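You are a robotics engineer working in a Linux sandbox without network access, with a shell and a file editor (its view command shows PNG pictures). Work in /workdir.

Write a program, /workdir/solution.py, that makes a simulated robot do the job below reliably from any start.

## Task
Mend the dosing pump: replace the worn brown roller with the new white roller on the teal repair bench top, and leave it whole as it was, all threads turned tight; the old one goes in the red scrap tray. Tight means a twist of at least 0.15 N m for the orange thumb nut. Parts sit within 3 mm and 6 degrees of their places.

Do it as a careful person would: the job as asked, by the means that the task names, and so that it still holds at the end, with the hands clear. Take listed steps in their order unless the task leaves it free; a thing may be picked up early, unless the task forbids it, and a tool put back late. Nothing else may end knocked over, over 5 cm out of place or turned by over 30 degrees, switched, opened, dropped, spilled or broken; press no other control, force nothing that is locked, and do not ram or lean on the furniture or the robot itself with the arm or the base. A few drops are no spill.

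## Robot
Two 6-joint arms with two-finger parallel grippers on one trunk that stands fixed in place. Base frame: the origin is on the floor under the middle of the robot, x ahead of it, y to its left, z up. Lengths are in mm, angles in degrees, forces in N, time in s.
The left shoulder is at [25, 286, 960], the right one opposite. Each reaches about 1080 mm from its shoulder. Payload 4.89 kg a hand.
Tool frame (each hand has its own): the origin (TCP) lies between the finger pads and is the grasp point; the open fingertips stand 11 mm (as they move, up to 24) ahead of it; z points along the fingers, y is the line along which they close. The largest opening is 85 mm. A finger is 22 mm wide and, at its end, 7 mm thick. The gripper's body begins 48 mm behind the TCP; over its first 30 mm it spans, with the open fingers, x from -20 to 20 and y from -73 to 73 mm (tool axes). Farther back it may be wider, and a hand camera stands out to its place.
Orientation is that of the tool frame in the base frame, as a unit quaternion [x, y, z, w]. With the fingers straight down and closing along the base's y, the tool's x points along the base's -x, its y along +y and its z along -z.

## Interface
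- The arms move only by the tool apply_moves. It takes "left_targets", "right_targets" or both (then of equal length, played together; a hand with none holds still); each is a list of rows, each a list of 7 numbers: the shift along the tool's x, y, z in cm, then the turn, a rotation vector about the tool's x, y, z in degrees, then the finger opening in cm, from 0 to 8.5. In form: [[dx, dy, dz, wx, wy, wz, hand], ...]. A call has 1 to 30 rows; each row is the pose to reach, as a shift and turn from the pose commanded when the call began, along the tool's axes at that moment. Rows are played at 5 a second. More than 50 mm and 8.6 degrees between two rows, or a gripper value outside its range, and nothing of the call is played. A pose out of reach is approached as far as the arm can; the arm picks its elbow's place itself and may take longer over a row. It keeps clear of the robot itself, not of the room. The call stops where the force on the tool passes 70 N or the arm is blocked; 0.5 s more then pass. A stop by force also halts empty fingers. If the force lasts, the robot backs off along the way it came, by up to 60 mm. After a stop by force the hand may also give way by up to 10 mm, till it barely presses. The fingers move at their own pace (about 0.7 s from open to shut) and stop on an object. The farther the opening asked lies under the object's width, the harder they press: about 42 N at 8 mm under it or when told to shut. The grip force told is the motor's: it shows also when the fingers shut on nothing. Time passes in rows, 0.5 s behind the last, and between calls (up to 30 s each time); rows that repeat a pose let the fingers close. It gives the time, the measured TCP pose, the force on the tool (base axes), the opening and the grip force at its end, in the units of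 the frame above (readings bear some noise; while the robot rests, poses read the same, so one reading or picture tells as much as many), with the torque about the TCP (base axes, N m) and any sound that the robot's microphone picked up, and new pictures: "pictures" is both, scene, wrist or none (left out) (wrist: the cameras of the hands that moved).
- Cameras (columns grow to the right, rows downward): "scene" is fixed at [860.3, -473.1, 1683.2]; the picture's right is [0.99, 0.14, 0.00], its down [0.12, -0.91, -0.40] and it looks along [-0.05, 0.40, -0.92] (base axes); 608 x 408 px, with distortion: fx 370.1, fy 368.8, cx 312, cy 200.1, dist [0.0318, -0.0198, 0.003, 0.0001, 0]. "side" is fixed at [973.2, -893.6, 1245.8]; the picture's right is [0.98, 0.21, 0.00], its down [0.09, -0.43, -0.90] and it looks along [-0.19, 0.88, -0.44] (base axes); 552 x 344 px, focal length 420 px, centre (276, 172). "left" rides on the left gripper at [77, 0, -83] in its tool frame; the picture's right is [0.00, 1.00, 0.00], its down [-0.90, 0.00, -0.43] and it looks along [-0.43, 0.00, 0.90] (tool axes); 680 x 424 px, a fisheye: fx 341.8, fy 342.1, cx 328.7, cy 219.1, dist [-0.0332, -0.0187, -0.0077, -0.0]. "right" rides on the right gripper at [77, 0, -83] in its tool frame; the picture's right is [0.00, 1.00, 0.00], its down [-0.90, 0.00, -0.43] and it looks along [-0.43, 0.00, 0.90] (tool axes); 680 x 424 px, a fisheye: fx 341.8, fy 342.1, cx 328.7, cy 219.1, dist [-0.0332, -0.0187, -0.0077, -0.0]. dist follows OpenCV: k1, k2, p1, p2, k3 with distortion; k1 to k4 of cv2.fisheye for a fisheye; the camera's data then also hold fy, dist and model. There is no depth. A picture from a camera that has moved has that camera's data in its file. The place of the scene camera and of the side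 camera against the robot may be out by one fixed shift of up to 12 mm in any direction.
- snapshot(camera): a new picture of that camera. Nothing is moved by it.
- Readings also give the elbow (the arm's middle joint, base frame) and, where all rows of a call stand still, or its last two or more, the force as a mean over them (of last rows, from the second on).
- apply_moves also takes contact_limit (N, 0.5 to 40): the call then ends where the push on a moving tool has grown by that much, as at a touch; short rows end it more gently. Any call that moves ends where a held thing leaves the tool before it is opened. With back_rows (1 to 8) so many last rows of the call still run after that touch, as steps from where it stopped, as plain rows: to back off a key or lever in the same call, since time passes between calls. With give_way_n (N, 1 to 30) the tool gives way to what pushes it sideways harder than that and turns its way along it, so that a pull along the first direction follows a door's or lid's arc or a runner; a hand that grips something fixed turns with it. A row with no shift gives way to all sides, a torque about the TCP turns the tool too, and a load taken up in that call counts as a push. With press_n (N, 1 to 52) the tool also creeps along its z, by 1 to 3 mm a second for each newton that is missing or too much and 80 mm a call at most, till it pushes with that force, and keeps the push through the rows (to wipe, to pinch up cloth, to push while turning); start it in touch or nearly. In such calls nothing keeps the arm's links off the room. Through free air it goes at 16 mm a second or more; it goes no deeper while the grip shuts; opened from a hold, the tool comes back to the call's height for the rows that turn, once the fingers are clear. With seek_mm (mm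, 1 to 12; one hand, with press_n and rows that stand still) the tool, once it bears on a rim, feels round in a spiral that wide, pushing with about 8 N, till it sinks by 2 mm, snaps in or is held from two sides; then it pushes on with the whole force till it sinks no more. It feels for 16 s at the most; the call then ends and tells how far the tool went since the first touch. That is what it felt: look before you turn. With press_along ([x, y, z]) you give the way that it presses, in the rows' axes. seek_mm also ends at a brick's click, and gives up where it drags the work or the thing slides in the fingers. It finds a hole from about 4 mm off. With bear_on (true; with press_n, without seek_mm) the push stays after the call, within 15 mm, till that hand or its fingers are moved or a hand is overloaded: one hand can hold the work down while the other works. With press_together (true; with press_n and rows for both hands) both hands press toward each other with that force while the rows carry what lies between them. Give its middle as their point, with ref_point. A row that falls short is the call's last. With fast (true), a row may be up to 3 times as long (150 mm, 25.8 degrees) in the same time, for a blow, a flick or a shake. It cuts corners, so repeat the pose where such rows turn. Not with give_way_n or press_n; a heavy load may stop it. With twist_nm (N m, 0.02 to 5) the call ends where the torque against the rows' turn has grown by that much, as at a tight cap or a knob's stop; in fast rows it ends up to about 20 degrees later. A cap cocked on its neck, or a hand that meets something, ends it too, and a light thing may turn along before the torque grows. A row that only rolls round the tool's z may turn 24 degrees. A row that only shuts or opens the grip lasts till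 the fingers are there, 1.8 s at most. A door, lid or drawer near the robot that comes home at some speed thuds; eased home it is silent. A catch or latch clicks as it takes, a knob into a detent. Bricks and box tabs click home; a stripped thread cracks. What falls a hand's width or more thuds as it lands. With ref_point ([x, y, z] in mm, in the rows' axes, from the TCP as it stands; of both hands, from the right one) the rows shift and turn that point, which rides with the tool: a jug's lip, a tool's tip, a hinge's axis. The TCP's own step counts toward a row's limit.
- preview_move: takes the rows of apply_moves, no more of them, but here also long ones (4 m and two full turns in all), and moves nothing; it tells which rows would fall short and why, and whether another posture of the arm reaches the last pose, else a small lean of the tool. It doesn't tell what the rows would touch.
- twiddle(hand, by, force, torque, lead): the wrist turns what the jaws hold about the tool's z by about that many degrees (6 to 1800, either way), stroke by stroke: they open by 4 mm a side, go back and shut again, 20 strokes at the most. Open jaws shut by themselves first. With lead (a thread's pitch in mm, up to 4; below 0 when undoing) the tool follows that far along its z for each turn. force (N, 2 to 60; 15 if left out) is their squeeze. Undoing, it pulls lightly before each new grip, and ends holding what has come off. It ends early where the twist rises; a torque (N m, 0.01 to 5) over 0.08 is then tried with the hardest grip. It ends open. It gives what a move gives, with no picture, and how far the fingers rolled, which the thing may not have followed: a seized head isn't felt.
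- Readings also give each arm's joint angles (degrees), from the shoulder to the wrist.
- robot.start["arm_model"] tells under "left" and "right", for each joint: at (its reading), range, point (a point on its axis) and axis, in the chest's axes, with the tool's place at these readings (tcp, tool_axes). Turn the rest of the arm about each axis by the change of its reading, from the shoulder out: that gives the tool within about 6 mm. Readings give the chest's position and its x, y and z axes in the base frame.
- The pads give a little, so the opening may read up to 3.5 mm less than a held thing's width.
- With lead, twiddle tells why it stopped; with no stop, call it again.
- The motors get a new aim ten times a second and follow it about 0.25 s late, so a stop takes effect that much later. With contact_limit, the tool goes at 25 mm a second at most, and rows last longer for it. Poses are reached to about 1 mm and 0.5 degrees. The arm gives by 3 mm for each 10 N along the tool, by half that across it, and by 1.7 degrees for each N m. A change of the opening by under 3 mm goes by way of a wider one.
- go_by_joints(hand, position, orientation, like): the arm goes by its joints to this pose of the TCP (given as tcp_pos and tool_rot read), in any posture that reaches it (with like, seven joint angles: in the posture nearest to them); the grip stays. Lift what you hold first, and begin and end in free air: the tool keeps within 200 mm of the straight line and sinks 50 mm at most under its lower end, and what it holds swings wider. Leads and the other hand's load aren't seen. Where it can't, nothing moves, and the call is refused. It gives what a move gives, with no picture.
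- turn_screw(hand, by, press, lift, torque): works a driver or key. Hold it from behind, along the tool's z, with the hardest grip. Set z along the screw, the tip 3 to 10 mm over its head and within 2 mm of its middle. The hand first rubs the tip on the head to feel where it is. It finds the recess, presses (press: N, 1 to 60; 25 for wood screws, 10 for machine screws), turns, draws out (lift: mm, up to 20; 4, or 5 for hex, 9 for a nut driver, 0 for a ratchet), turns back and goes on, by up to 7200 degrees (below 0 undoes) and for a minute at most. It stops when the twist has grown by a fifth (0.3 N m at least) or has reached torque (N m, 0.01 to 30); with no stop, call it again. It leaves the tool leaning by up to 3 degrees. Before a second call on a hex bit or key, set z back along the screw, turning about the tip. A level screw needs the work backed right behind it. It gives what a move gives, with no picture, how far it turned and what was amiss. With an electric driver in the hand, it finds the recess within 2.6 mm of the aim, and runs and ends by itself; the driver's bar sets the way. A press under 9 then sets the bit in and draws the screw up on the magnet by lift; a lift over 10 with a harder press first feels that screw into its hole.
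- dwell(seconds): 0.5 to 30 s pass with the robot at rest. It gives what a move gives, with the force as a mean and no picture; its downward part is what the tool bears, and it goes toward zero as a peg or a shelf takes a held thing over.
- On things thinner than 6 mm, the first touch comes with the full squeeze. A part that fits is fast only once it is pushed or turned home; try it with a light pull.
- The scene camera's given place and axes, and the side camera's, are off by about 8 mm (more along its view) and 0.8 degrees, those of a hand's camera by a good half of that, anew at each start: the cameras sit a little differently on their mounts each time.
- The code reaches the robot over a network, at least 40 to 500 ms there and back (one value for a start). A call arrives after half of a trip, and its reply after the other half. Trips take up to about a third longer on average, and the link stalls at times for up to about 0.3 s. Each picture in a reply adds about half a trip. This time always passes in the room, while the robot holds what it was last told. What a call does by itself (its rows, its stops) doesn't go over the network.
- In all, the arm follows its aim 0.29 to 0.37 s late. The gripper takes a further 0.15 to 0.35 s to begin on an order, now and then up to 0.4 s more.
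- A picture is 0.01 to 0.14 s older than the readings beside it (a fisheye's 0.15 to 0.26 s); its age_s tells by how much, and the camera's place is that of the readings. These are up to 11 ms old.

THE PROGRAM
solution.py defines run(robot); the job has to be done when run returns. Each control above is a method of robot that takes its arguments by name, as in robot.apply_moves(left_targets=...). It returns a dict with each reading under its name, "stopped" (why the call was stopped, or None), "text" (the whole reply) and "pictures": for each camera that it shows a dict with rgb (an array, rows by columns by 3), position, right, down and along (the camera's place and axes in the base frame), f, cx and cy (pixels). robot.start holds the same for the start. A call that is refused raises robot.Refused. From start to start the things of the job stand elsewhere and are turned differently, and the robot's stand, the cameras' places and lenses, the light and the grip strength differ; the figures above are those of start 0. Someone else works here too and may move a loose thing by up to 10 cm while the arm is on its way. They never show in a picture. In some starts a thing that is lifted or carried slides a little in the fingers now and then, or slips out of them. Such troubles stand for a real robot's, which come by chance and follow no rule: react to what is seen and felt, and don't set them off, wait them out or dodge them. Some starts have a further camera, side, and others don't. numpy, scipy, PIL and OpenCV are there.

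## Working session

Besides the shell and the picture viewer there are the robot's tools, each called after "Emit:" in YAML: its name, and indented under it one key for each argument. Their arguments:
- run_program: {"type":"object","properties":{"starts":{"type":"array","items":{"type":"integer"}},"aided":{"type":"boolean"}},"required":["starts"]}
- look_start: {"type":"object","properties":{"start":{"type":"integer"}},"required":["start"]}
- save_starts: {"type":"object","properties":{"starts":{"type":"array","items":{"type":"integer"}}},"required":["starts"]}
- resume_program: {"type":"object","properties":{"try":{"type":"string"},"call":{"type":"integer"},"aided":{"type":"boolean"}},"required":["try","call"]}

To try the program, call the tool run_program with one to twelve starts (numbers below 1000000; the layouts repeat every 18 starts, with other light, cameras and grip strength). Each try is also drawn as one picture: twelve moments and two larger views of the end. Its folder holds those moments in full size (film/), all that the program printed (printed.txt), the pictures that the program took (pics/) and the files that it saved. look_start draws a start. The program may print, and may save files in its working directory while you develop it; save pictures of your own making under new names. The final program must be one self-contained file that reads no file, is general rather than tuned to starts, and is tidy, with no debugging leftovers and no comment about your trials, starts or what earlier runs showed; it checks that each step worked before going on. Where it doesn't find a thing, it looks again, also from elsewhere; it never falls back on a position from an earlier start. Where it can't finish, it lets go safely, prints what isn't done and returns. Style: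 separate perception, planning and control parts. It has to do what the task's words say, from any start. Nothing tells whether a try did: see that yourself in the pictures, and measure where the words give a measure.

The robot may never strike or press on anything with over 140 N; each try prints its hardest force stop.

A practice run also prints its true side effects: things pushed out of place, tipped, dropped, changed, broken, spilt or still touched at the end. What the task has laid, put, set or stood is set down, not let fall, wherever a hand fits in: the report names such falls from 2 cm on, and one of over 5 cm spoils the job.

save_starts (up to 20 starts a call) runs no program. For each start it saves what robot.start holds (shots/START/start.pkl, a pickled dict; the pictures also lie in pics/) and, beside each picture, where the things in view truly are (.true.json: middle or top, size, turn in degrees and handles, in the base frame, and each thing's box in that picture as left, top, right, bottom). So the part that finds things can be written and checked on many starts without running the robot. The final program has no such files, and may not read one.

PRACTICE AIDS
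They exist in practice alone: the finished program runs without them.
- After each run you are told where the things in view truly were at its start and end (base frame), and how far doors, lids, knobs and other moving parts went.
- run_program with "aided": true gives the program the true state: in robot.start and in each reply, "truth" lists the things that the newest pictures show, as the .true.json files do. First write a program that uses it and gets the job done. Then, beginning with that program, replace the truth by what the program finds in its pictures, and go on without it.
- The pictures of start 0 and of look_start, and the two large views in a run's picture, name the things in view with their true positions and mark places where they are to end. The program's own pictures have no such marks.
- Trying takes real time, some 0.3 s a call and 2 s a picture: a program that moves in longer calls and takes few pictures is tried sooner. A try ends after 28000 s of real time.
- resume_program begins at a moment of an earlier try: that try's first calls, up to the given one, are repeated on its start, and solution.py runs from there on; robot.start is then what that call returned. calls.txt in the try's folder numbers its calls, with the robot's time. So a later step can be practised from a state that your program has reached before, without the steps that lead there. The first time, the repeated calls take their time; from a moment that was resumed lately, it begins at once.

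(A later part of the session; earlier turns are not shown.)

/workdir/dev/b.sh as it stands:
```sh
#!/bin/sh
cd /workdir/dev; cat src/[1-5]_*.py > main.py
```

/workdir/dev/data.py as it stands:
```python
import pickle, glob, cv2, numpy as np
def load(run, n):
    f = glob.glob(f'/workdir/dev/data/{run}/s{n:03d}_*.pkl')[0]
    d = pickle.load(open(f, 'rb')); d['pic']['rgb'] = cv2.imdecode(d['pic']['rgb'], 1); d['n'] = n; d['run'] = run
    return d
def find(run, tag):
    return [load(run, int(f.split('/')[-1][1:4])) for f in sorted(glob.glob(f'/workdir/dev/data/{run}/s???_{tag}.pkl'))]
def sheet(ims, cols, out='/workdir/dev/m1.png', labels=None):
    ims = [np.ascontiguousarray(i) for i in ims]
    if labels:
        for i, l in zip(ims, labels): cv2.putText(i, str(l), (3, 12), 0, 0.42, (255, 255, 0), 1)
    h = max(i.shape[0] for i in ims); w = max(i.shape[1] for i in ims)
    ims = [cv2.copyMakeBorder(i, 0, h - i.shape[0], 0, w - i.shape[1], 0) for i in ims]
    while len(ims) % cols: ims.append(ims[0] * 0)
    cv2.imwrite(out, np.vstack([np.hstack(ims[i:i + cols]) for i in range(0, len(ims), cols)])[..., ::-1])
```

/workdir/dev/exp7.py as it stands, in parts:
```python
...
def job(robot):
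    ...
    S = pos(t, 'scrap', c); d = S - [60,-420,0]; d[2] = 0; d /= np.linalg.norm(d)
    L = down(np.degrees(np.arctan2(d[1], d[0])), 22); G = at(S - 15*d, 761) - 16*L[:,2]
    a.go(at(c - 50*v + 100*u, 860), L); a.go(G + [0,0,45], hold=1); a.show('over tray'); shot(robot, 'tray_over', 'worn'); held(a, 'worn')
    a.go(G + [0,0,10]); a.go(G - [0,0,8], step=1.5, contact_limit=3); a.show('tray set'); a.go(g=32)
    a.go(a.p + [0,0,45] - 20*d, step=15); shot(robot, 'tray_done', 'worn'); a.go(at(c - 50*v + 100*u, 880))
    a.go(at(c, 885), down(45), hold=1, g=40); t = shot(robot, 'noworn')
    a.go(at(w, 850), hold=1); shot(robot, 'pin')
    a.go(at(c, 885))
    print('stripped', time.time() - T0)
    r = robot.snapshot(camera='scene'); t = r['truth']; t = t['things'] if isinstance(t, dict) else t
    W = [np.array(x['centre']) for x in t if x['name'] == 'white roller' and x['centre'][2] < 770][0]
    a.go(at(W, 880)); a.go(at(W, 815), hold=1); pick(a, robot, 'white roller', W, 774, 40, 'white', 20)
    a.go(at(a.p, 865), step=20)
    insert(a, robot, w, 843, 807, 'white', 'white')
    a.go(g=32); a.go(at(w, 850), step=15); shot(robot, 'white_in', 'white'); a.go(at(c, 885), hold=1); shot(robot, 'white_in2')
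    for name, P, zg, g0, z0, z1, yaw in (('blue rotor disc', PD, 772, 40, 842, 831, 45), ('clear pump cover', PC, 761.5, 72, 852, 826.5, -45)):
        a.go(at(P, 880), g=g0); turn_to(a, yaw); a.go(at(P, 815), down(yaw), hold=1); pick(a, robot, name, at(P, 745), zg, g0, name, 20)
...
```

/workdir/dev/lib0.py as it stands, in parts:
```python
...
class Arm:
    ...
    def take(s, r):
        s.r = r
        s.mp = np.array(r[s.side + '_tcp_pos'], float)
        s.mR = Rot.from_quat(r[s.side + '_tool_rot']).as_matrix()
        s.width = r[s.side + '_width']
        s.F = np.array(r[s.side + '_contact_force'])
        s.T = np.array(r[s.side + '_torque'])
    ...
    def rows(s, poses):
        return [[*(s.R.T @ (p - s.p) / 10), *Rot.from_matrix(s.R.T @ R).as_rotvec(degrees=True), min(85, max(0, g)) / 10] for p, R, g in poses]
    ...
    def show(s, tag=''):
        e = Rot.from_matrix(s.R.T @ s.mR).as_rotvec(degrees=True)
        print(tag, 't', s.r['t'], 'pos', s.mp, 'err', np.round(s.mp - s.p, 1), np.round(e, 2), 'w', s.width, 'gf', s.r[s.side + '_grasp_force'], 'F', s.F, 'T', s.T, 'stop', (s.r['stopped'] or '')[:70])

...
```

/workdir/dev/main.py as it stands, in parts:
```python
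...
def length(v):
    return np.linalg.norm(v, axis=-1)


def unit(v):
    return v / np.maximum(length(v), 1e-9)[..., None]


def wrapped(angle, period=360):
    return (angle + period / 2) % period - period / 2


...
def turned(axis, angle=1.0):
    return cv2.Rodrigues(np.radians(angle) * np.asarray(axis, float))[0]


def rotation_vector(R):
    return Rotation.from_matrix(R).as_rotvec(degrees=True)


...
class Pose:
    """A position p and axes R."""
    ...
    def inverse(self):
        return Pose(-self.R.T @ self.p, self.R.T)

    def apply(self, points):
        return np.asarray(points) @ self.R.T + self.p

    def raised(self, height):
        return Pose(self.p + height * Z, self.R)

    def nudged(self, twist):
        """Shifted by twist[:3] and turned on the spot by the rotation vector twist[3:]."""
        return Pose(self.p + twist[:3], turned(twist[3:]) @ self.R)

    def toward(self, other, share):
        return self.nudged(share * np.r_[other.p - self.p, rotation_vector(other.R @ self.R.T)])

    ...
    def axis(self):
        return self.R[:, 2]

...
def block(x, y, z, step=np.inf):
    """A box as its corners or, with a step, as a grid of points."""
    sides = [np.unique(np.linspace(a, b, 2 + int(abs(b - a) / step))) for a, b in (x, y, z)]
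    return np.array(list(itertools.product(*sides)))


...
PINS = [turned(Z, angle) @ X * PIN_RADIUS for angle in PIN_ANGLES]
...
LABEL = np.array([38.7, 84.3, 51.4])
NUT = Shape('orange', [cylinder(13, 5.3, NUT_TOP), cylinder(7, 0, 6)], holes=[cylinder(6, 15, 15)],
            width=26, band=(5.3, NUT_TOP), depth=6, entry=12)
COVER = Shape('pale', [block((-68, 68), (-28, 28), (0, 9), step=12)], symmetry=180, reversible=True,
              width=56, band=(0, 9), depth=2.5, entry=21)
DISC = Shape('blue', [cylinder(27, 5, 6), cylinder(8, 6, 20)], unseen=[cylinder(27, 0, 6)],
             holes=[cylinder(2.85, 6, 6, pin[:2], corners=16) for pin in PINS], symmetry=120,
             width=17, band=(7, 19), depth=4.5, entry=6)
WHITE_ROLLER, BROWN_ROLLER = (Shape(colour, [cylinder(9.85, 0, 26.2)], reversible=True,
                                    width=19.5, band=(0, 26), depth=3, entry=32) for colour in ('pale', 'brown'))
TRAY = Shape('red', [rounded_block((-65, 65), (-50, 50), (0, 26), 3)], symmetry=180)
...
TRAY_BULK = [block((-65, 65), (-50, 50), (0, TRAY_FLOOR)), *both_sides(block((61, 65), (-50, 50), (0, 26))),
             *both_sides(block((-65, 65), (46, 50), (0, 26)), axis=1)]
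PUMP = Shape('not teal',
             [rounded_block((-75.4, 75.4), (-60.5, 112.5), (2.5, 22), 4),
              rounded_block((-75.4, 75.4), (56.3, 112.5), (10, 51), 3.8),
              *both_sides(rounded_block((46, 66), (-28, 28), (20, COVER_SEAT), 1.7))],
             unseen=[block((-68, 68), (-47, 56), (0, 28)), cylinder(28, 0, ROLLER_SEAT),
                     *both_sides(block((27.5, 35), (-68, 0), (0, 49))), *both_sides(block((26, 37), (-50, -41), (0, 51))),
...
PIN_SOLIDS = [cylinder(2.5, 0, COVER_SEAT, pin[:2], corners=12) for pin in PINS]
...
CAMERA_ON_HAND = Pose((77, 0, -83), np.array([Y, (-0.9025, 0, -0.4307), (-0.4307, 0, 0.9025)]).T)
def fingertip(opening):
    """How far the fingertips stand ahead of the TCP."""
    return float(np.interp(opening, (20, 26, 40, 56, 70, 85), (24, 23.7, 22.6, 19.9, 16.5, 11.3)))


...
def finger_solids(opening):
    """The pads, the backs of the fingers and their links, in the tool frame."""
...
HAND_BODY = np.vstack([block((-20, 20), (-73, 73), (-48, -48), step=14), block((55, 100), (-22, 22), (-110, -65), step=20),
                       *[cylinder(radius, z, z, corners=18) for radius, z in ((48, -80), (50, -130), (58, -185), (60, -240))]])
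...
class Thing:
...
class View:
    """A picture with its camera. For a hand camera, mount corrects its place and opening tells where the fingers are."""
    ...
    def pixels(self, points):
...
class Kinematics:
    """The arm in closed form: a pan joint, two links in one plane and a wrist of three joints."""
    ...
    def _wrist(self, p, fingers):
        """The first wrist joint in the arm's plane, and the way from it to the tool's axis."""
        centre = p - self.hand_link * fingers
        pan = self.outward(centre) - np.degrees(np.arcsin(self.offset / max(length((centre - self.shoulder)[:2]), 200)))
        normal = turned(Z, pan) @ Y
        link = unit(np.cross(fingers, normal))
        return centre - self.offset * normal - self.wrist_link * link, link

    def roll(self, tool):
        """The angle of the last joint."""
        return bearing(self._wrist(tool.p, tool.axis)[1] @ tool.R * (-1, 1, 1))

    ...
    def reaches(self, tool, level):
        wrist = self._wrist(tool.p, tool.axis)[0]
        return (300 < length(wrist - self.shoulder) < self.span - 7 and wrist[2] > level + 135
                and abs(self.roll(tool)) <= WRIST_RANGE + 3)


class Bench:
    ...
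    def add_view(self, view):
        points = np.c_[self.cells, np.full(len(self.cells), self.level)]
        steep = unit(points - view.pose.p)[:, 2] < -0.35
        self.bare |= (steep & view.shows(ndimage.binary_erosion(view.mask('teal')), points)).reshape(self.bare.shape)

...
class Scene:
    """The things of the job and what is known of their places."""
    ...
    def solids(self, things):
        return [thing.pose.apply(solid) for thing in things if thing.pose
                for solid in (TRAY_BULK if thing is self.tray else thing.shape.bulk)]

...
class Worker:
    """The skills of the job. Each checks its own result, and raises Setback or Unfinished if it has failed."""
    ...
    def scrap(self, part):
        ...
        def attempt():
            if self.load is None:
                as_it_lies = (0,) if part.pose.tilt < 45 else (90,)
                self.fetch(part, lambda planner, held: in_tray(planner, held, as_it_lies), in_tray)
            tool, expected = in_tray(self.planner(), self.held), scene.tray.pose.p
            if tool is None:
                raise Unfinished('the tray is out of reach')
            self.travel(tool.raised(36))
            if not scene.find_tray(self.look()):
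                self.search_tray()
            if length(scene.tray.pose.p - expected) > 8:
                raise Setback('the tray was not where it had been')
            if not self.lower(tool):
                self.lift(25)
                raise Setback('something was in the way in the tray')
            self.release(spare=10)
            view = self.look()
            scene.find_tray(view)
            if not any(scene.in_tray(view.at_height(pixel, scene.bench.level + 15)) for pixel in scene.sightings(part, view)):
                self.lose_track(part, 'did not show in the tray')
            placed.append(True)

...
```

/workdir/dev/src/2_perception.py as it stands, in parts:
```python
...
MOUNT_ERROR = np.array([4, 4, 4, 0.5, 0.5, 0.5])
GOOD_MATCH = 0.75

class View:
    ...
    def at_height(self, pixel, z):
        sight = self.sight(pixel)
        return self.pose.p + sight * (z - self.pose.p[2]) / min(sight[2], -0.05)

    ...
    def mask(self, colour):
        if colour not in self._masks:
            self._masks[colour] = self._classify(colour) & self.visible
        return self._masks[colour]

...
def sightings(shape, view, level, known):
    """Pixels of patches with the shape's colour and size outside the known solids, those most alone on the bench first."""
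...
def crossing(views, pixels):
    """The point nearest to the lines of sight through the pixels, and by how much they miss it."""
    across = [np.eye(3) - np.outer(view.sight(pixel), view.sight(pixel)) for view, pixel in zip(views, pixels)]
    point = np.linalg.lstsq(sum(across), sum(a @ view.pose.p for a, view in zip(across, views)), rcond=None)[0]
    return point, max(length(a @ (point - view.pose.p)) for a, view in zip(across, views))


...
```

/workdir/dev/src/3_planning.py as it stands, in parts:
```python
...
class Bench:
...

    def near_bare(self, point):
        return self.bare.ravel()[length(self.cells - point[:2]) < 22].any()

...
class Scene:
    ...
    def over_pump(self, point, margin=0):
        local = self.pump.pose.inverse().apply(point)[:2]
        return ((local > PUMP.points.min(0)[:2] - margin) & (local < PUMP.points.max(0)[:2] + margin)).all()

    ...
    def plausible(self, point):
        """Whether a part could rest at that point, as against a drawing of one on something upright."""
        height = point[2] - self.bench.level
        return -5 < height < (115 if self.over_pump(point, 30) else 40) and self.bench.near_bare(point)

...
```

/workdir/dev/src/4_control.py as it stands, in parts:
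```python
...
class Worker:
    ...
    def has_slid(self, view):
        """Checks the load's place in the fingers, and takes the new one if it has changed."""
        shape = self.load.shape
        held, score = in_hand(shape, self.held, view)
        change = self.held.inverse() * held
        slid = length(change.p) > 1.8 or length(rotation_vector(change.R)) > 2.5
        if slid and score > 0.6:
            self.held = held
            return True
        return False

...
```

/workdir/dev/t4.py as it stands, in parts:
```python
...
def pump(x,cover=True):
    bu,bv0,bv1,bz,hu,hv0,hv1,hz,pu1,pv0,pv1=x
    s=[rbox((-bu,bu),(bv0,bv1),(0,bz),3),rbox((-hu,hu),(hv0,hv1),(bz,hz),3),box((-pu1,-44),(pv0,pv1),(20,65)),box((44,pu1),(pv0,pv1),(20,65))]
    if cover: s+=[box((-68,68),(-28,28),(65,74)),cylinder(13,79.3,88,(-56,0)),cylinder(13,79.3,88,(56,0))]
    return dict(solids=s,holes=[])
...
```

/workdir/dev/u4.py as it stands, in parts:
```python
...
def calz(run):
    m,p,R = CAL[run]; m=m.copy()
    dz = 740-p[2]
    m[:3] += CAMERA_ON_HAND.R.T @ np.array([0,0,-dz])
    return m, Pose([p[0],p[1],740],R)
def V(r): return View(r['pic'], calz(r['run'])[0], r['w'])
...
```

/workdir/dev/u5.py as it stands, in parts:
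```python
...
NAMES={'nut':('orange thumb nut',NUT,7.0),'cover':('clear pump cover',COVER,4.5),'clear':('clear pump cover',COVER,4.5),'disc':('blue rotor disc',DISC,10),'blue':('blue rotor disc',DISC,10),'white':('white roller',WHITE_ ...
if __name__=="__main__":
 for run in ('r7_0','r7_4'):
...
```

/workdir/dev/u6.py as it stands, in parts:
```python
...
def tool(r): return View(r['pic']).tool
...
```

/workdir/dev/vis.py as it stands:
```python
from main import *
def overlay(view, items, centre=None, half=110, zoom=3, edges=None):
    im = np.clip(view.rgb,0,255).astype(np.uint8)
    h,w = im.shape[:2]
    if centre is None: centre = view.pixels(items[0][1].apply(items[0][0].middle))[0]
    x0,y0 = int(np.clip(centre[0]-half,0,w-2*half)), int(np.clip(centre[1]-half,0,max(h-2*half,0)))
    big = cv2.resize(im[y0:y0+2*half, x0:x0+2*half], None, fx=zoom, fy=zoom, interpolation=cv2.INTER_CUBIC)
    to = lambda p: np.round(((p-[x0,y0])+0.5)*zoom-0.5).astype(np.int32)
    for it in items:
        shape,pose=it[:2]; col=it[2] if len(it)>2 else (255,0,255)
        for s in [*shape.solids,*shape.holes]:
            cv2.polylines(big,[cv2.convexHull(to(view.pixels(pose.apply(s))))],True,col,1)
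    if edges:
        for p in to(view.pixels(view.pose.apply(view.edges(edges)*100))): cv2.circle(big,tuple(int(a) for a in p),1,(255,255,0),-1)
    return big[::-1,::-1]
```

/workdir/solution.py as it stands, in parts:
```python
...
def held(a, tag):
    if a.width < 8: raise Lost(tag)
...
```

View /workdir/dev/m1.png

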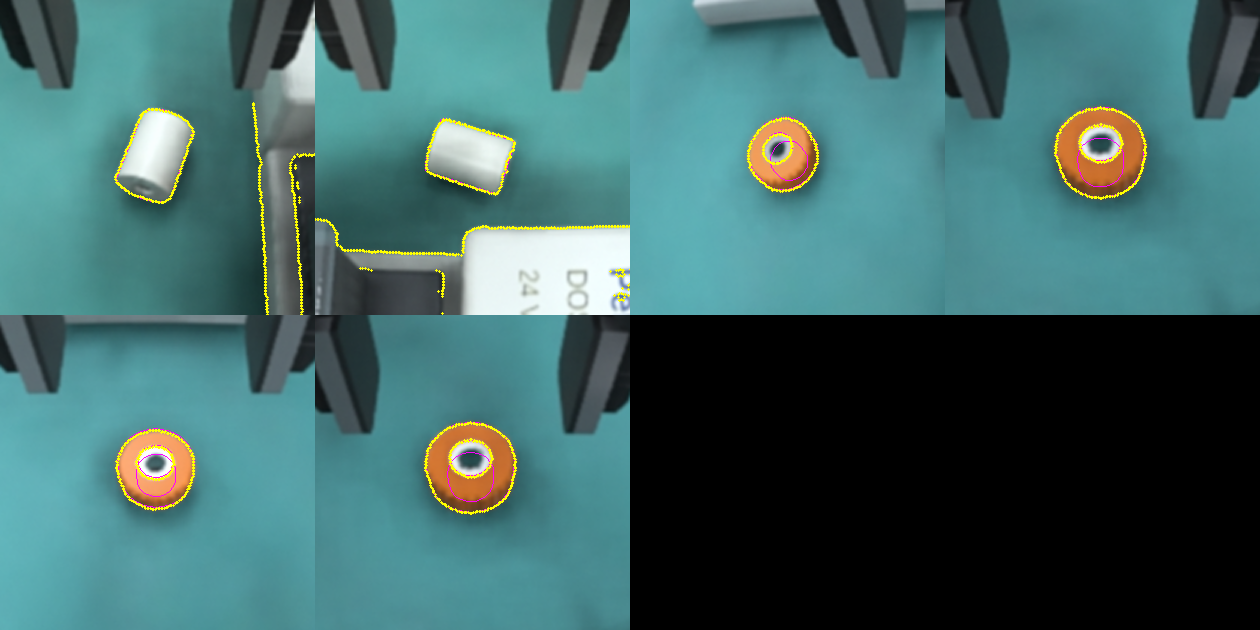

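```bash
cd /workdir/dev; python - <<'EOF'
p='src/3_planning.py'; s=open(p).read()
s=s.replace('''    def near_bare(self, point):
        return self.bare.ravel()[length(self.cells - point[:2]) < 22].any()''','''    def near_bare(self, point):
        return self.bare.ravel()[length(self.cells - point[:2]) < 45].any()''')
s=s.replace('''        return -5 < height < (115 if self.over_pump(point, 30) else 40) and self.bench.near_bare(point)''','''        return -5 < height < 115 if self.over_pump(point, 30) else -5 < height < 40 and self.bench.near_bare(point)''')
open(p,'w').write(s)
p='src/2_perception.py'; s=open(p).read()
s=s.replace("GOOD_MATCH = 0.75","GOOD_MATCH = 0.7")
open(p,'w').write(s)
p='src/4_control.py'; s=open(p).read()
s=s.replace('''length(change.p) > 1.8 or length(rotation_vector(change.R)) > 2.5
        if slid and score > 0.6:''','''length(change.p) > 3 or length(rotation_vector(change.R)) > 5
        if slid and score > 0.8:''')
open(p,'w').write(s)
EOF
./b.sh; python u8.py | head -6
python - <<'EOF'
import pickle
st=pickle.load(open('/workdir/shots/0/start.pkl','rb'))
for k,v in st['pictures']['right'].items(): print(k, v if k!='rgb' else v.shape)
print(st['right_tcp_pos'],st['right_tool_rot'],st['right_joint angles'])
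import json,glob
print(json.load(open(glob.glob('/workdir/shots/0/pics/*scene.true.json')[0])))
EOF
head -c 2500 /workdir/runs/007_start0/calls.txt
```

```text
r8_9 (12, 13) white roller [4, 2] angle 34 [847.0, -30.0, 750.0] -64.0 90 -> (array([847.2, -30.9, 750.2]), np.float64(66.2), np.float64(87.3), [np.float64(0.96), np.float64(0.96)]) 1.2
r7_0 (22, 23) clear pump cover [3, 2] angle 34 [784.0, -338.0, 744.0] -45.0 0 -> None 0.2
r7_0 (13, 71) orange thumb nut [2, 2] angle 54 [843.0, -293.0, 747.0] 18.0 0 -> (array([ 785.9, -235.1,  747. ]), np.float64(0.9), np.float64(0.0), [np.float64(1.0), np.float64(1.0)]) 3.1
r7_0 (9, 71) orange thumb nut [2, 2] angle 52 [786.0, -236.0, 747.0] 10.0 0 -> (array([ 785.8, -235.1,  747. ]), np.float64(0.8), np.float64(0.0), [np.float64(0.97), np.float64(1.0)]) 2.9
r7_0 (32, 23) blue rotor disc [1, 0] angle 29 [896.0, -346.0, 750.0] -45.0 0 -> None 0.1
r7_0 (2, 4) blue rotor disc [2, 1] angle 36 [886.0, -151.0, 809.0] -45.0 0 -> (array([ 883.5, -150.9,  814.2]), np.float64(130.0), np.float64(73.2), [np.float64(0.85), np.float64(0.82)]) 4.2
position [ 510.1 -355.8 1153.6]
right [1.1e-03 1.0e+00 1.0e-04]
down [ 0.9025 -0.001   0.4308]
along [ 4.308e-01 -3.000e-04 -9.025e-01]
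f 341.8
cx 328.7
cy 219.1
fy 342.1
dist [-0.0332 -0.0187 -0.0077 -0.    ]
model fisheye
age_s 0.174
rgb (424, 680, 3)
[587.0, -356.0, 1071.2] [0.0, 1.0, 0.0, 0.0] [-7.7, 3.8, 0.0, 96.6, 100.5, 90.0, -7.7]
{'time_s': 0.0, 'things': [{'name': 'white roller', 'centre': [714.0, -9.0, 753.0], 'size': [20.0, 19.0, 26.0], 'yaw': -55.0, 'tilt': 0, 'foot_top_z': [740.0, 766.0], 'box': [283, 169, 291, 180]}, {'name': 'white roller', 'centre': [904.0, -156.0, 786.0], 'size': [20.0, 19.0, 26.0], 'yaw': -45.0, 'tilt': 0, 'foot_top_z': [773.0, 799.0]}, {'name': 'blue rotor disc', 'centre': [886.0, -151.0, 809.0], 'size': [54.0, 53.0, 20.0], 'yaw': -45.0, 'tilt': 0, 'foot_top_z': [799.0, 819.0], 'box': [332, 213, 354, 234]}, {'name': 'clear pump cover', 'centre': [886.0, -151.0, 810.0], 'size': [136.0, 56.0, 9.0], 'yaw': -45.0, 'tilt': 0, 'foot_top_z': [805.0, 814.0], 'box': [318, 196, 369, 248]}, {'name': 'orange thumb nut', 'centre': [846.0, -111.0, 822.0], 'size': [26.0, 25.0, 15.0], 'yaw': -45.0, 'tilt': 0, 'foot_top_z': [814.0, 829.0], 'box': [324, 198, 335, 209]}, {'name': 'orange thumb nut', 'centre': [926.0, -190.0, 822.0], 'size': [26.0, 25.0, 15.0], 'yaw': -45.0, 'tilt': 0, 'foot_top_z': [814.0, 829.0], 'box': [352, 231, 364, 243]}, {'name': 'worn brown roller', 'centre': [873.0, -164.0, 786.0], 'size': [20.0, 19.0, 26.0], 'yaw': -45.0, 'tilt': 0, 'foot_top_z': [773.0, 799.0], 'box': [332, 227, 338, 234]}, {'name': 'scrap', 'top': [1056.0, -278.0, 744.0], 'size': [124.0, 94.0], 'yaw': -45.0}]}
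1 2.9 s apply_moves
2 2.9 s snapshot
3 4.2 s apply_moves
4 5.3 s apply_moves
5 5.4 s snapshot
6 6.3 s apply_moves
7 7.8 s apply_moves
8 8.9 s apply_moves
9 8.9 s snapshot
10 9.9 s apply_moves
11 12.2 s apply_moves
12 13.3 s apply_moves
13 13.3 s snapshot
14 14.3 s apply_moves
15 15.8 s apply_moves
16 16.8 s apply_moves
17 16.9 s snapshot
18 18.7 s apply_moves
19 19.6 s apply_moves
20 20.9 s apply_moves
21 22.1 s apply_moves
22 23.2 s apply_moves
23 24.3 s apply_moves
24 25.7 s apply_moves
25 29.3 s apply_moves
26 33.2 s apply_moves
27 34.5 s apply_moves
28 38.0 s apply_moves
29 42.2 s apply_moves
30 43.7 s apply_moves
31 47.1 s apply_moves
32 51.2 s apply_moves
33 52.5 s apply_moves
34 56.1 s apply_moves
35 60.2 s apply_moves
36 61.5 s apply_moves
37 65.0 s apply_moves
38 69.1 s apply_moves
39 70.4 s apply_moves
40 73.9 s apply_moves
41 75.1 s apply_moves
42 76.0 s apply_moves
43 80.2 s apply_moves
44 81.5 s apply_moves
45 85.0 s apply_moves
46 86.9 s apply_moves
47 88.4 s apply_moves
48 90.4 s apply_moves
49 90.5 s snapshot
50 92.0 s apply_moves
51 93.5 s apply_moves
52 93.5 s snapshot
53 96.3 s apply_moves
54 97.7 s apply_moves
55 98.7 s apply_moves
56 98.8 s snapshot
57 99.7 s apply_moves
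58 99.8 s snapshot
59 100.9 s apply_moves
60 102.4 s apply_moves
61 104.9 s apply_moves
62 106.2 s apply_moves
63 107.3 s apply_moves
64 108.4 s apply_moves
65 109.5 s apply_moves
66 110.9 s apply_moves
67 114.4 s apply_moves
68 118.8 s apply_moves
69 120.1 s apply_moves
70 123.6 s apply_moves
71 127.6 s apply_moves
72 128.9 s apply_moves
73 132.4 s apply_moves
74 136.5 s apply_moves
75 137.8 s apply_moves
76 141.3 s apply_moves
77 145.6 s apply_moves
78 147.1 s apply_moves
79 150.5 s apply_moves
80 154.9 s apply_moves
81 156.2 s apply_moves
82 159.7 s apply_moves
83 160.9 s apply_moves
84 161.8 s apply_moves
85 166.4 s apply_moves
86 167.8 s apply_moves
87 171.3 s apply_moves
88 173.2 s apply_moves
89 174.8 s apply_moves
90 176.6 s apply_moves
91 176.7 s snapshot
92 179.1 s apply_moves
93 181.5 s apply_moves
94 181.5 s snapshot
95 184.3 s apply_moves
96 185.6 s apply_moves
97 186.7 s apply_moves
98 186.7 s snapshot
99 187.7 s apply_moves
100 187.7 s snapshot
101 188.9 s apply_moves
102 190.5 s apply_moves
103 190.6 s snapshot
104 192.1 s apply_moves
105 193.2 s apply_moves
106 193.3 s snapshot
107 194.4 s apply_moves
108 194.5 s snapshot
109 196.2 s apply_moves
110 197.3 s apply_moves
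111 198.4 s apply_moves
112 199.5 s apply_moves
113 199.5 s snapshot
114 201.7 s app
```

```bash
cd /workdir/dev; cat > u9.py <<'EOF'
from u4 import *
from vis import overlay
run='r7_0'; m,pump=calz(run); rs=[load(run,n) for n in (22,23)]; vs=[V(r) for r in rs]
sc=Scene(pump); part=sc.cover; part.pose=None; part.mounted=False
for v in vs: sc.bench.add_view(v)
ims=[]
for v in vs:
    print([np.round(v.at_height(p,745)) for p in sc.sightings(part,v)])
    im=np.clip(v.rgb,0,255).astype(np.uint8); mk=im.copy(); mk[v.mask('pale')]=(255,0,255); ims+=[im,mk]
for pair in itertools.product(*(sc.sightings(part, view) for view in vs)): print(crossing(vs,pair))
sheet(ims,2)
EOF
python u9.py
```

```text
[array([ 776., -330.,  745.]), array([ 653., -449.,  745.]), array([1182., -119.,  745.])]
[array([ 783., -339.,  745.]), array([ 797., -523.,  745.])]
(array([ 784.54994396, -334.08337723,  728.76039138]), np.float64(3.2944670177092963))
(array([ 665.15531566, -238.60940085, 1102.62591033]), np.float64(9.21472075026894))
(array([ 724.86450762, -360.99664502,  852.38056556]), np.float64(27.933132500470094))
(array([ 719.10298922, -350.37296889,  900.71112122]), np.float64(38.89087331226807))
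(array([ 722.93319634, -341.17573419,  906.75806186]), np.float64(50.23315137935973))
(array([ 692.96187182, -324.53861133,  950.22666078]), np.float64(31.681058477394885))
```

View /workdir/dev/m1.png

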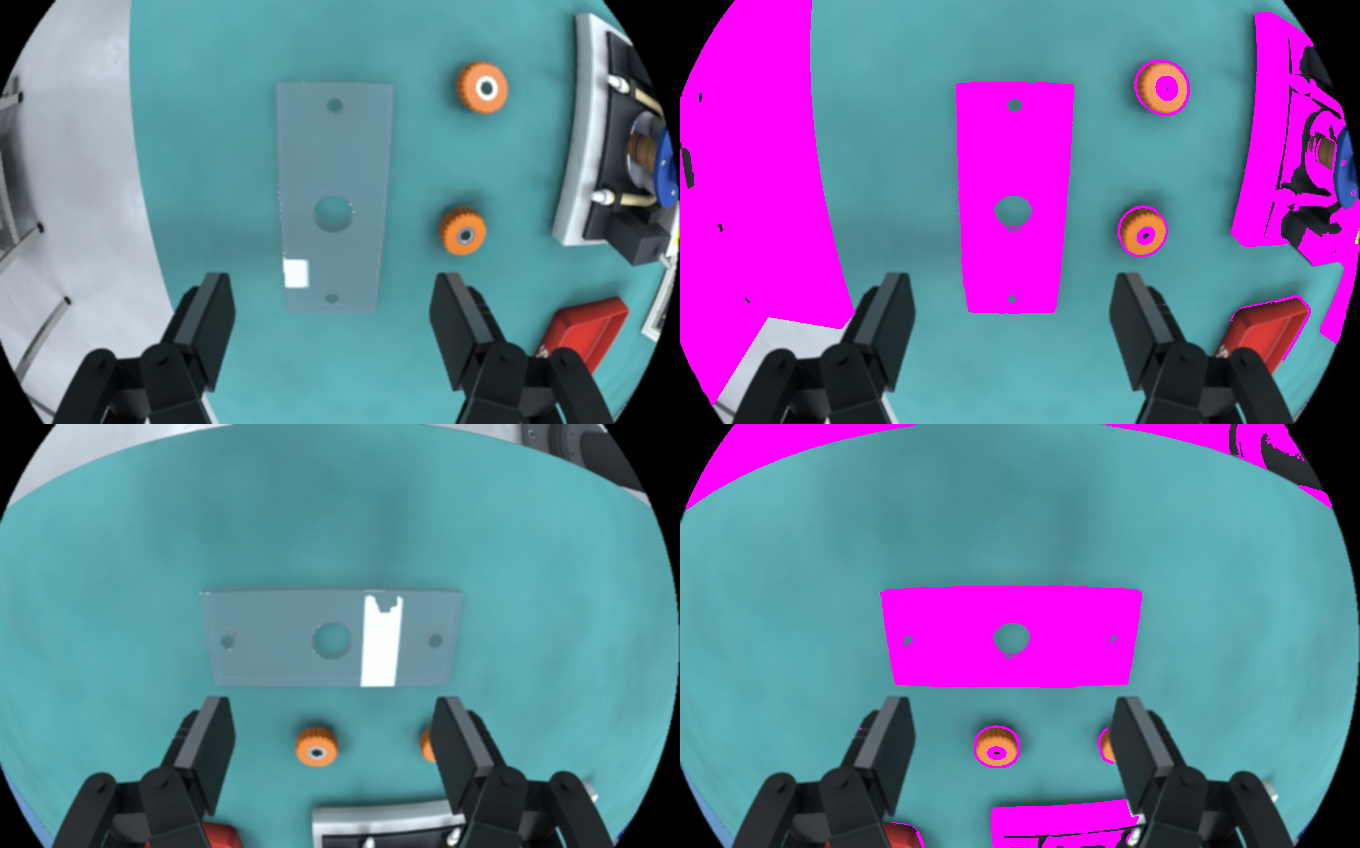

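```bash
cd /workdir/dev; python - <<'EOF'
p='src/3_planning.py'; s=open(p).read()
s=s.replace('''        return -5 < height < 115 if self.over_pump(point, 30) else -5 < height < 40 and self.bench.near_bare(point)''','''        return height > -30 and (height < 115 if self.over_pump(point, 30) else height < 40 and self.bench.near_bare(point))''')
open(p,'w').write(s)
EOF
./b.sh; python u8.py | sed -n 2p
cat > fake.py <<'EOF'
"""Kinematic stand-in for the simulator: finds logic errors only."""
import pickle, json, glob, sys, time, numpy as np, cv2
import main
from main import *
class Refused(Exception): pass
TEAL=(85,165,165)
class Obj:
    def __init__(s,name,shape,pose,col): s.name,s.shape,s.pose,s.col=name,shape,pose,col; s.rise=None
class Fake:
    Refused=Refused
    def __init__(s,n,seed=0,drops=(),verbose=False):
        s.rng=np.random.default_rng(seed); s.verbose=verbose
        s.start=st=pickle.load(open(f'/workdir/shots/{n}/start.pkl','rb'))
        th=json.load(open(glob.glob(f'/workdir/shots/{n}/pics/*scene.true.json')[0]))['things']
        c=[x for x in th if x['name']=='blue rotor disc'][0]['centre']
        s.pump=P=Pose([c[0],c[1],740],turned(Z,-45))
        t=[x for x in th if x['name']=='scrap'][0]; s.tray=Pose([*t['top'][:2],740],turned(Z,t['yaw']))
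        w=[x for x in th if x['name']=='white roller' and x['centre'][2]<770][0]['centre']
        O=(240,140,50); W=(225,225,225)
        s.objs=[Obj('nut',NUT,P*Pose((k*56,0,74)),O) for k in (-1,1)]+[Obj('cover',COVER,P*Pose(65*Z),(130,150,155)),Obj('disc',DISC,P*Pose(59*Z),(50,80,190)),
            Obj('worn',BROWN_ROLLER,P*Pose(PINS[0]+33*Z),(110,70,30)),Obj('w1',WHITE_ROLLER,P*Pose(PINS[1]+33*Z),W),Obj('w2',WHITE_ROLLER,P*Pose(PINS[2]+33*Z),W),Obj('white',WHITE_ROLLER,Pose([w[0],w[1],740]),W)]
        for o in s.objs[:2]: o.rise=-20/360
        s.tool={k:Pose(st[k+'_tcp_pos'],Rotation.from_quat(st[k+'_tool_rot']).as_matrix()) for k in ('left','right')}
        s.kin=Kinematics(st,'right'); s.roll=st['right_joint angles'][-1]
        s.width=85.; s.load=None; s.t=0; s.calls=0; s.pics=0; s.mount=s.rng.normal(0,1,6)*[3,3,3,.3,.3,.3]; s.drops=list(drops); s.lifts=0; s.carried=0; s.warn={}; s.seeks=0
    def W(s,k):
        s.warn[k]=s.warn.get(k,0)+1
        if s.warn[k]==1: print('   !!',k,'call',s.calls,np.round(s.tool['right'].p))
    def reply(s,stopped=None):
        r={'stopped':stopped,'text':'','t':s.t}
        for k,T in s.tool.items():
            r[k+'_tcp_pos']=np.round(T.p,1).tolist(); r[k+'_tool_rot']=np.round(Rotation.from_matrix(T.R).as_quat(),3).tolist()
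            r[k+'_width']=s.width if k=='right' else 85; r[k+'_joint angles']=[0]*6+[s.roll]; r[k+'_contact_force']=[0,0,0]; r[k+'_grasp_force']=0
            r[k+'_torque']=[0,0,s.torque()+s.rng.normal(0,.03)]
        return r
    def torque(s): return max(0,-s.load.rise*360*.009) if s.load and s.load.rise is not None else 0
    def dwell(s,seconds): s.t+=seconds; s.calls+=1; return s.reply()
    def seats(s,o):
        P=s.pump
        if o.shape is NUT: return [(P*Pose((k*56,0,80))).p for k in (-1,1)]
        if o.shape is COVER: return [(P*Pose(65*Z)).p]
        if o.shape is DISC: return [(P*Pose(59*Z)).p]
        return [(P*Pose(PINS[0]+33*Z)).p]
    def ground(s,pts,skip=()):
        """height of true world under points"""
        h=np.full(len(pts),740.)
        sol=[s.pump.apply(x) for x in PUMP.bulk+PIN_SOLIDS]+[s.tray.apply(x) for x in TRAY_BULK]+[o.pose.apply(x) for o in s.objs if o not in skip for x in o.shape.bulk]
        lo,hi=pts.min(0),pts.max(0)
        for x in sol:
            if (x[:,:2].max(0)<lo[:2]).any() or (x[:,:2].min(0)>hi[:2]).any() or x[:,2].max()<lo[2]-3: continue
            H=x[cv2.convexHull(x[:,:2].astype(np.float32),returnPoints=False)[:,0],:2]
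            nrm=unit((np.roll(H,-1,0)-H)[:,::-1]*(1,-1)); ins=(pts[:,:2]@nrm.T-(H*nrm).sum(1)).max(1)<0
            h[ins]=np.maximum(h[ins],x[:,2].max())
        return h
    def pen(s,T,tol=.9):
        """penetration of hand and load"""
        near=[o for o in s.objs if o is s.load]
        pts=T.apply(np.vstack([*finger_solids(round(s.width)),HAND_BODY])); d=(s.ground(pts,near)-pts[:,2]).max()
        o=s.load
        if o and o.rise is None:
            pose=T*s.held; q=pose.apply(o.shape.points)
            seat=min(s.seats(o),key=lambda p:length((p-pose.p)[:2])); e=length((seat-pose.p)[:2])
            if e<tol and pose.tilt<4 or (pose.p[2]<seat[2]+o.shape.entry-6*(o.shape is NUT)-1.5 and e<2): d=max(d,seat[2]-pose.p[2])
            elif e<5: d=max(d,seat[2]+o.shape.entry-6*(o.shape is NUT)-pose.p[2])
            else: d=max(d,(s.ground(q,near)-q[:,2]).max())
        return d
    def set_grip(s,g):
        T=s.tool['right']
        if s.load and g>s.load.shape.width:
            o=s.load; s.load=None
            if o.rise is None: s.settle(o)
        if not s.load and g<s.width:
            for o in s.objs:
                h=T.inverse()*o.pose; b=h.apply(np.outer(np.linspace(*o.shape.band,9),Z))
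                if g<o.shape.width<s.width+1 and ((abs(b[:,0])<11)&(b[:,2]<fingertip(o.shape.width))&(b[:,2]>-14)&(abs(b[:,1])<(s.width-o.shape.width)/2+1)).any():
                    dy=h.apply(np.mean(o.shape.band)*Z)[1]
                    if abs(dy)>1.2: s.W(f'off-centre grip {o.name}')
                    if o.rise is None: h.p[1]-=dy; o.pose=T*h; s.lifts+=1; s.carried=0
                    s.load,s.held=o,h; break
        s.width=s.load.shape.width-.5 if s.load else g
    def settle(s,o,attitude=None):
        if attitude is not None: o.pose=Pose(o.pose.p+np.r_[s.rng.normal(0,15,2),0],turned(Z,s.rng.uniform(0,360))@turned(Y,attitude))
        seat=min(s.seats(o),key=lambda p:length((p-o.pose.p)[:2]))
        if length((seat-o.pose.p)[:2])<1.2 and o.pose.tilt<5: z=o.pose.p[2]-seat[2]
        else:
            t=o.pose.tilt; k=min((0,90,180),key=lambda a:abs(a-t)); mid=o.pose.apply(o.shape.middle)
            R=turned(unit(np.cross(Z,o.pose.axis)),k-t)@o.pose.R; o.pose=Pose(mid-R@o.shape.middle,R)
            q=o.pose.apply(o.shape.points); z=q[:,2].min()-s.ground(q*[1,1,0]+700*Z,[o]).max()
        if z>3 and attitude is None: s.W(f'fall {o.name} {z:.0f}')
        o.pose=o.pose.raised(-z)
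    def apply_moves(s,left_targets=None,right_targets=None,contact_limit=None,twist_nm=None,press_n=None,seek_mm=None,press_along=None):
        s.calls+=1; side='left' if left_targets else 'right'; rows=np.array(left_targets or right_targets); T0=s.tool[side]
        if not 1<=len(rows)<=30: raise Refused(f'{len(rows)} rows')
        poses=[T0*Pose(r[:3]*10,turned(r[3:6])) for r in rows]
        for a,b in zip([T0,*poses],poses):
            rv=rotation_vector(a.R.T@b.R)
            if length(a.p-b.p)>50 or length(rv)>(24 if length(rv[:2])<.01 else 8.6): raise Refused(f'row too long {length(a.p-b.p):.0f} {rv}')
        if rows[:,6].max()>8.5 or rows[:,6].min()<0: raise Refused('grip')
        s.t+=.7+.2*len(rows)
        if side=='left': s.tool[side]=poses[-1]; return s.reply()
        if seek_mm:
            s.seeks+=1; s.t+=10; pose=T0*s.held; seat=min(s.seats(s.load),key=lambda p:length((p-pose.p)[:2]))
            if length((seat-pose.p)[:2])<4.5: s.tool[side]=Pose(T0.p+seat-pose.p,T0.R); s.load.pose=s.tool[side]*s.held
            return s.reply('seek')
        for b,row in zip(poses,rows):
            s.set_grip(row[6]*10); a=s.tool[side]
            if not s.kin.reaches(b,720) and length(s.kin._wrist(b.p,b.axis)[0]-s.kin.shoulder)>s.kin.span-2: s.W('out of reach'); return s.reply()
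            n=1+int(max(length(b.p-a.p)/(0.5 if contact_limit else 12),length(rotation_vector(a.R.T@b.R))/(3 if twist_nm else 30)))
            for k in range(1,n+1):
                T=a.toward(b,k/n); prev=s.tool[side]
                droll=wrapped(s.kin.roll(T)-s.kin.roll(prev))
                if abs(s.roll+droll)>175: s.W('roll limit'); return s.reply()
                o=s.load; dr=rotation_vector(prev.R.T@T.R)[2]
                if o and o.shape is NUT:
                    seat=min(s.seats(o),key=lambda p:length((p-o.pose.p)[:2]))
                    if o.rise is None and dr>1 and length(o.pose.p-seat)<1.5: o.rise=6
                    if o.rise is not None:
                        o.rise-=dr/360; o.pose=Pose(seat+(max(o.rise,0)-6)*Z,o.pose.R)
                        if o.rise>=6 and dr<0: o.rise=None; s.held=T.inverse()*o.pose; s.lifts+=1; s.carried=0
                        elif o.rise<-.25: s.W('stripped')
                        elif (T*s.held).p[2]>o.pose.p[2]+1.3+0*o.rise and dr<1 and dr>-1:
                            if not contact_limit: s.W('pulled threaded nut')
                            return s.reply('contact')
                d=s.pen(T) if T.p[2]<900 else -1
                if d>(.6 if contact_limit else 2.5) and d>s.pen(prev)+.01:
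                    if not contact_limit: s.W('collision')
                    return s.reply('contact')
                s.tool[side]=T; s.roll+=droll
                if o and o.rise is None:
                    o.pose=T*s.held; s.carried+=length(T.p-prev.p)
                    for dp in s.drops:
                        if dp[0]==s.lifts and s.carried>dp[1]:
                            s.drops.remove(dp); s.load=None; s.width=0; s.settle(o,dp[2]); print('   ** dropped',o.name,np.round(s.pump.inverse().apply(o.pose.p)),round(o.pose.tilt)); return s.reply('left the tool')
                if twist_nm and s.torque()>twist_nm: return s.reply('twist')
        T=s.tool[side]; s.tool[side]=T.nudged(s.rng.normal(0,1,6)*[.15,.15,.1,.03,.03,.03])
        if s.load and s.load.rise is None: s.load.pose=s.tool[side]*s.held
        return s.reply()
    def snapshot(s,camera):
        s.pics+=1; s.calls+=1; pic=dict(s.start['pictures'][camera]); T=s.tool['right']
        if camera=='right':
            C=T*CAMERA_ON_HAND; pic.update(position=C.p,right=C.R[:,0],down=C.R[:,1],along=C.R[:,2])
        v=View(pic,s.mount if camera=='right' else np.zeros(6)); P=s.pump
        im=np.full((v.rgb.shape[0]*2,v.rgb.shape[1]*2,3),TEAL,np.uint8)
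        def draw(pts,col):
            px=v.pixels(pts); cv2.fillConvexPoly(im,cv2.convexHull(np.round((px*2+.5)*8).astype(np.int32)),col,8,3)
        def dense(x):
            if len(x)>200: return x[::1]
            return x
        def hullpts(x):
            return np.vstack([x]+[x*(1-t)+np.roll(x,k,0)*t for t in (.25,.5,.75) for k in (1,len(x)//8,len(x)//4,len(x)//2)])
        draw(hullpts(s.tray.apply(TRAY.solids[0])),(200,40,35))
        low=[o for o in s.objs if o.pose.p[2]<758 and o is not s.load and not main.Scene.over_pump(type('S',(),{'pump':Thing('p',PUMP,P)}),o.pose.p)]
        def thing(o):
            if o.shape is COVER and o.pose.p[2]>780 and o is not s.load: return draw(o.pose.apply(block((-68,-40),(-28,28),(0,9))),o.col),draw(o.pose.apply(block((40,68),(-28,28),(0,9))),o.col)
            for x in o.shape.solids: draw(o.pose.apply(x),o.col)
            if o.pose.axis@(v.pose.p-o.pose.p)>0:
                for x in o.shape.holes: draw(o.pose.apply(x),(200,200,200) if o.shape is NUT else (20,20,20))
        for o in low: thing(o)
        for x,col in zip(PUMP.solids,((205,205,205),(235,235,235),(70,70,75),(70,70,75))): draw(hullpts(P.apply(x)),col)
        draw(P.apply(block((-44,44),(-47,52),(27,27),step=10)),(45,45,48)); draw(P.apply(LABEL+block((-25,25),(-13,13),(0,0))),(240,240,70))
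        for o in sorted([o for o in s.objs if o not in low],key=lambda o:o.pose.p[2]): thing(o)
        if camera=='right':
            for x in finger_solids(round(s.width)): draw(T.apply(x*[.95,1,1]),(45,45,45))
        pic['rgb']=np.clip(cv2.resize(im,None,fx=.5,fy=.5,interpolation=cv2.INTER_AREA)+s.rng.normal(0,1.5,v.rgb.shape),0,255).astype(np.uint8)
        s.last=pic['rgb']
        return {'stopped':None,'pictures':{camera:pic}}
    def verdict(s):
        P=s.pump.inverse(); o={x.name+str(i):x for i,x in enumerate(s.objs)}
        ok=[x.rise is not None and -x.rise*360*.009>.15 for x in s.objs[:2]]+[length(P.apply(s.objs[i].pose.p)-q)<2 for i,q in ((2,65*Z),(3,59*Z),(7,PINS[0]+33*Z))]+[(abs(s.tray.inverse().apply(s.objs[4].pose.p))<(62,47,30)).all()]
        return all(ok),[int(k) for k in ok]
if __name__=='__main__':
    for n in map(int,sys.argv[1].split(',')):
        f=Fake(n,seed=n,drops=eval(sys.argv[2]) if len(sys.argv)>2 else ()); t0=time.time()
        try: main.run(f)
        finally:
            if hasattr(f,'last'): cv2.imwrite('m1.png',f.last[::-1,::-1,::-1])
            print('==',n,f.verdict(),f.warn,'sim',round(f.t),'calls',f.calls,'pics',f.pics,'seeks',f.seeks,'cpu',round(time.time()-t0))
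EOF
timeout 550 python fake.py 0
```

```text
r7_0 (22, 23) clear pump cover [3, 2] angle 34 [784.0, -338.0, 744.0] -45.0 0 -> (array([ 784.2, -337.6,  744.5]), np.float64(135.0), np.float64(0.0), [np.float64(0.95), np.float64(0.96)]) 1.5
Next: find the pump, the tray and the new roller.
Next: take off the left thumb nut.
Next: take off the right thumb nut.
   !! fall nut 10 call 148 [ 925. -191.  852.]
Not done: "take off the right thumb nut" and the steps after it, because the right thumb nut does not come free.
== 0 (False, [0, 0, 1, 1, 0, 0]) {'fall nut 10': 1} sim 257 calls 168 pics 28 seeks 0 cpu 42
```

```bash
cd /workdir/dev; sed -i 's/and d>s.pen(prev)+.01:/and d>s.pen(prev)+.01 and T.p[2]<prev.p[2]+.3*length(T.p-prev.p):/' fake.py; timeout 550 python fake.py 0
```

```text
Next: find the pump, the tray and the new roller.
Next: take off the left thumb nut.
Next: take off the right thumb nut.
Next: take off the cover.
Next: take off the rotor disc.
Next: put the worn roller in the scrap tray.
Next: fit the white roller.
Next: fit the rotor disc.
Next: fit the cover.
Next: fit the left thumb nut.
Next: fit the right thumb nut.
The pump is mended.
== 0 (True, [1, 1, 1, 1, 1, 1]) {} sim 617 calls 476 pics 73 seeks 0 cpu 124
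```

```bash
cd /workdir/dev; cat > harness.py <<'EOF'


# ---- development harness ----
import pickle as _pickle, time as _time, functools as _ft, traceback as _tb
_LOG = []
_STATE = {'n': 0, 'truth': None, 'worker': None, 't': 0}
def _log(*a):
    with open('log.txt', 'a') as f: print(*a, file=f)
def _r(v, n=1): return np.round(np.asarray(v, float), n).tolist()
_print = print
def print(*a, **k):
    _print(*a, **k) if not k and not str(a[0]).startswith('Next') else _print(*a, **k) if k else None
    if not k: _log('##', _STATE['n'], f"t={_STATE['t']}", *a)
_NAMES = {'thumb nut': 'orange thumb nut', 'cover': 'clear pump cover', 'rotor disc': 'blue rotor disc', 'worn roller': 'worn brown roller', 'white roller': 'white roller'}
def _compare():
    w, t = _STATE['worker'], _STATE['truth']
    if not t or not w or not w.scene: return
    _STATE['truth'] = None
    out = []
    for part in w.scene.parts:
        pose = w.arm.pose * w.held if part is w.load else part.pose
        name = next((v for k, v in _NAMES.items() if part.name.endswith(k)), None)
        c = [x for x in t if x['name'] == name]
        if pose is None or not c: continue
        mid = pose.apply(part.shape.middle + (0.5 * Z if part.shape is NUT else 0))
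        x = min(c, key=lambda x: length(mid - x['centre']))
        if length(mid - x['centre']) > 60 or (part is not w.load and length((mid - w.arm.pose.p)[:2]) > 45): continue
        out.append(f"{'HELD ' if part is w.load else ''}{part.name} err {_r(mid - x['centre'])} yaw {wrapped(pose.yaw - x['yaw'], part.shape.symmetry or 1e-3):.1f} tilt {pose.tilt:.1f}/{x['tilt']}")
    _log('      ~', '; '.join(out), '| pump', _r(w.scene.pump.pose.p), round(w.scene.pump.pose.yaw, 2), 'bias', _r(w.arm.bias, 2))
class _Proxy:
    def __init__(s, robot): s._robot, s.start, s.Refused = robot, robot.start, robot.Refused
    def __getattr__(s, name):
        def call(**kw):
            if name != 'snapshot': _compare()
            _HOOK(s, name, kw)
            _STATE['n'] += 1
            opts = {k: (_r(v, 2) if k == 'press_along' else v) for k, v in kw.items() if not k.endswith('targets')}
            rows = kw.get('right_targets') or kw.get('left_targets')
            try: r = getattr(s._robot, name)(**kw)
            except s.Refused as e:
                _log(_STATE['n'], 'REFUSED', name, e, rows and _r(rows, 2)); raise
            if name == 'snapshot':
                t = r.get('truth'); _STATE['truth'] = t['things'] if isinstance(t, dict) else t
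                _STATE['pics'] = _STATE.get('pics', 0) + 1
                pic = dict(r['pictures'][kw['camera']]); pic['rgb'] = cv2.imencode('.png', pic['rgb'])[1]
                w = _STATE['worker']
                _pickle.dump(dict(tag=kw['camera'], pic=pic, truth=_STATE['truth'], p=w.arm.pose.p, R=w.arm.pose.R, w=w.arm.width, mount=w.mount, pump=w.scene and (w.scene.pump.pose.p, w.scene.pump.pose.R)), open(f"s{_STATE['n']:03d}_{kw['camera']}.pkl", 'wb'))
                _log(_STATE['n'], 'snapshot', kw['camera'])
            else:
                _STATE['t'] = r['t']
                _log(_STATE['n'], f"t={r['t']}", name[:5], (len(rows), _r(rows[-1], 2)) if rows else '', opts or '', '->', r['right_tcp_pos'], 'J7', r['right_joint angles'][-1], 'w', r['right_width'], 'F', r['right_contact_force'], 'T', r['right_torque'], ('STOP ' + r['stopped'][:110]) if r['stopped'] else '', *[l[:200] for l in r['text'].split('\n') if l.startswith(('sound', 'heard', 'note', 'seek'))])
            return r
        return call
def _HOOK(proxy, name, kw): pass
def _traced(cls, name):
    f = getattr(cls, name)
    @_ft.wraps(f)
    def g(self, *a, **k):
        _log('  >', name, *[getattr(x, 'name', None) or (_r(x.p) if isinstance(x, Pose) else round(x, 2) if isinstance(x, (int, float)) else '') for x in a])
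        t0 = _time.process_time(); out = f(self, *a, **k)
        if name in ('grasp', 'recognise', 'confirm', 'track_pump', 'has_slid', 'twist', 'insert', 'find_tray', 'pull_tight', 'comes_off', 'find_pump'):
            _log('  <', name, (_r(out.p), _r(out.axis, 2)) if isinstance(out, Pose) else (_r(out[0].p), _r(out[0].axis, 2), out[1]) if isinstance(out, tuple) else out, f'cpu {_time.process_time() - t0:.1f}')
        return out
    setattr(cls, name, g)
for _c, _ns in ((Worker, 'search take park insert lift lower release regrip pull_tight press_home has_slid comes_off start_thread check_seated'), (Planner, 'grasp'), (Scene, 'recognise confirm track_pump find_tray find_pump'), (Arm, 'twist')):
    for _n in _ns.split():
        if hasattr(_c, _n): _traced(_c, _n)
_calibrate, _in_hand, _match = calibrate, in_hand, match
def calibrate(*a):
    out = _calibrate(*a); _log('  calibrate', len(a[0]), _r(out[0], 2), _r(out[1].p, 2), round(out[1].yaw, 2), round(out[2], 2)); _print('cal', _r(out[0], 2), _r(out[1].p, 2), round(out[1].yaw, 2), round(out[2], 2)); return out
def in_hand(shape, held, view):
    out = _in_hand(shape, held, view); _log('    in_hand', _r(out[0].p - held.p), _r(rotation_vector(out[0].R @ held.R.T))); return out
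def match(*a):
    out = _match(*a); _log('    match', a[0].colour, round(out, 2)); return out
_init, _run = Worker.__init__, run
def _init2(self, robot): _STATE['worker'] = self; _init(self, robot)
Worker.__init__ = _init2
def run(robot):
    t0 = _time.time()
    try: _run(_Proxy(robot))
    except Exception: _log(_tb.format_exc()); _print(_tb.format_exc()[-900:])
    _print('calls', _STATE['n'], 'pics', _STATE.get('pics'), 'sim', _STATE['t'], 'wall', round(_time.time() - t0), 'cpu', round(_time.process_time()))
EOF
cat > mk.sh <<'EOF'
#!/bin/sh
# mk.sh [extra files]: builds solution.py with the logging harness
cd /workdir/dev; ./b.sh; cat main.py harness.py "$@" > /workdir/solution.py
EOF
chmod +x mk.sh; ./mk.sh; cd /workdir && python -c "import solution" && rm -rf __pycache__; cd dev; nohup python fake.py 1,3,4,5,6,7,8,9,10,11,12,13,14,15,16,17,2 > fake_all.log 2>&1 &
```

```text
(no output)
```

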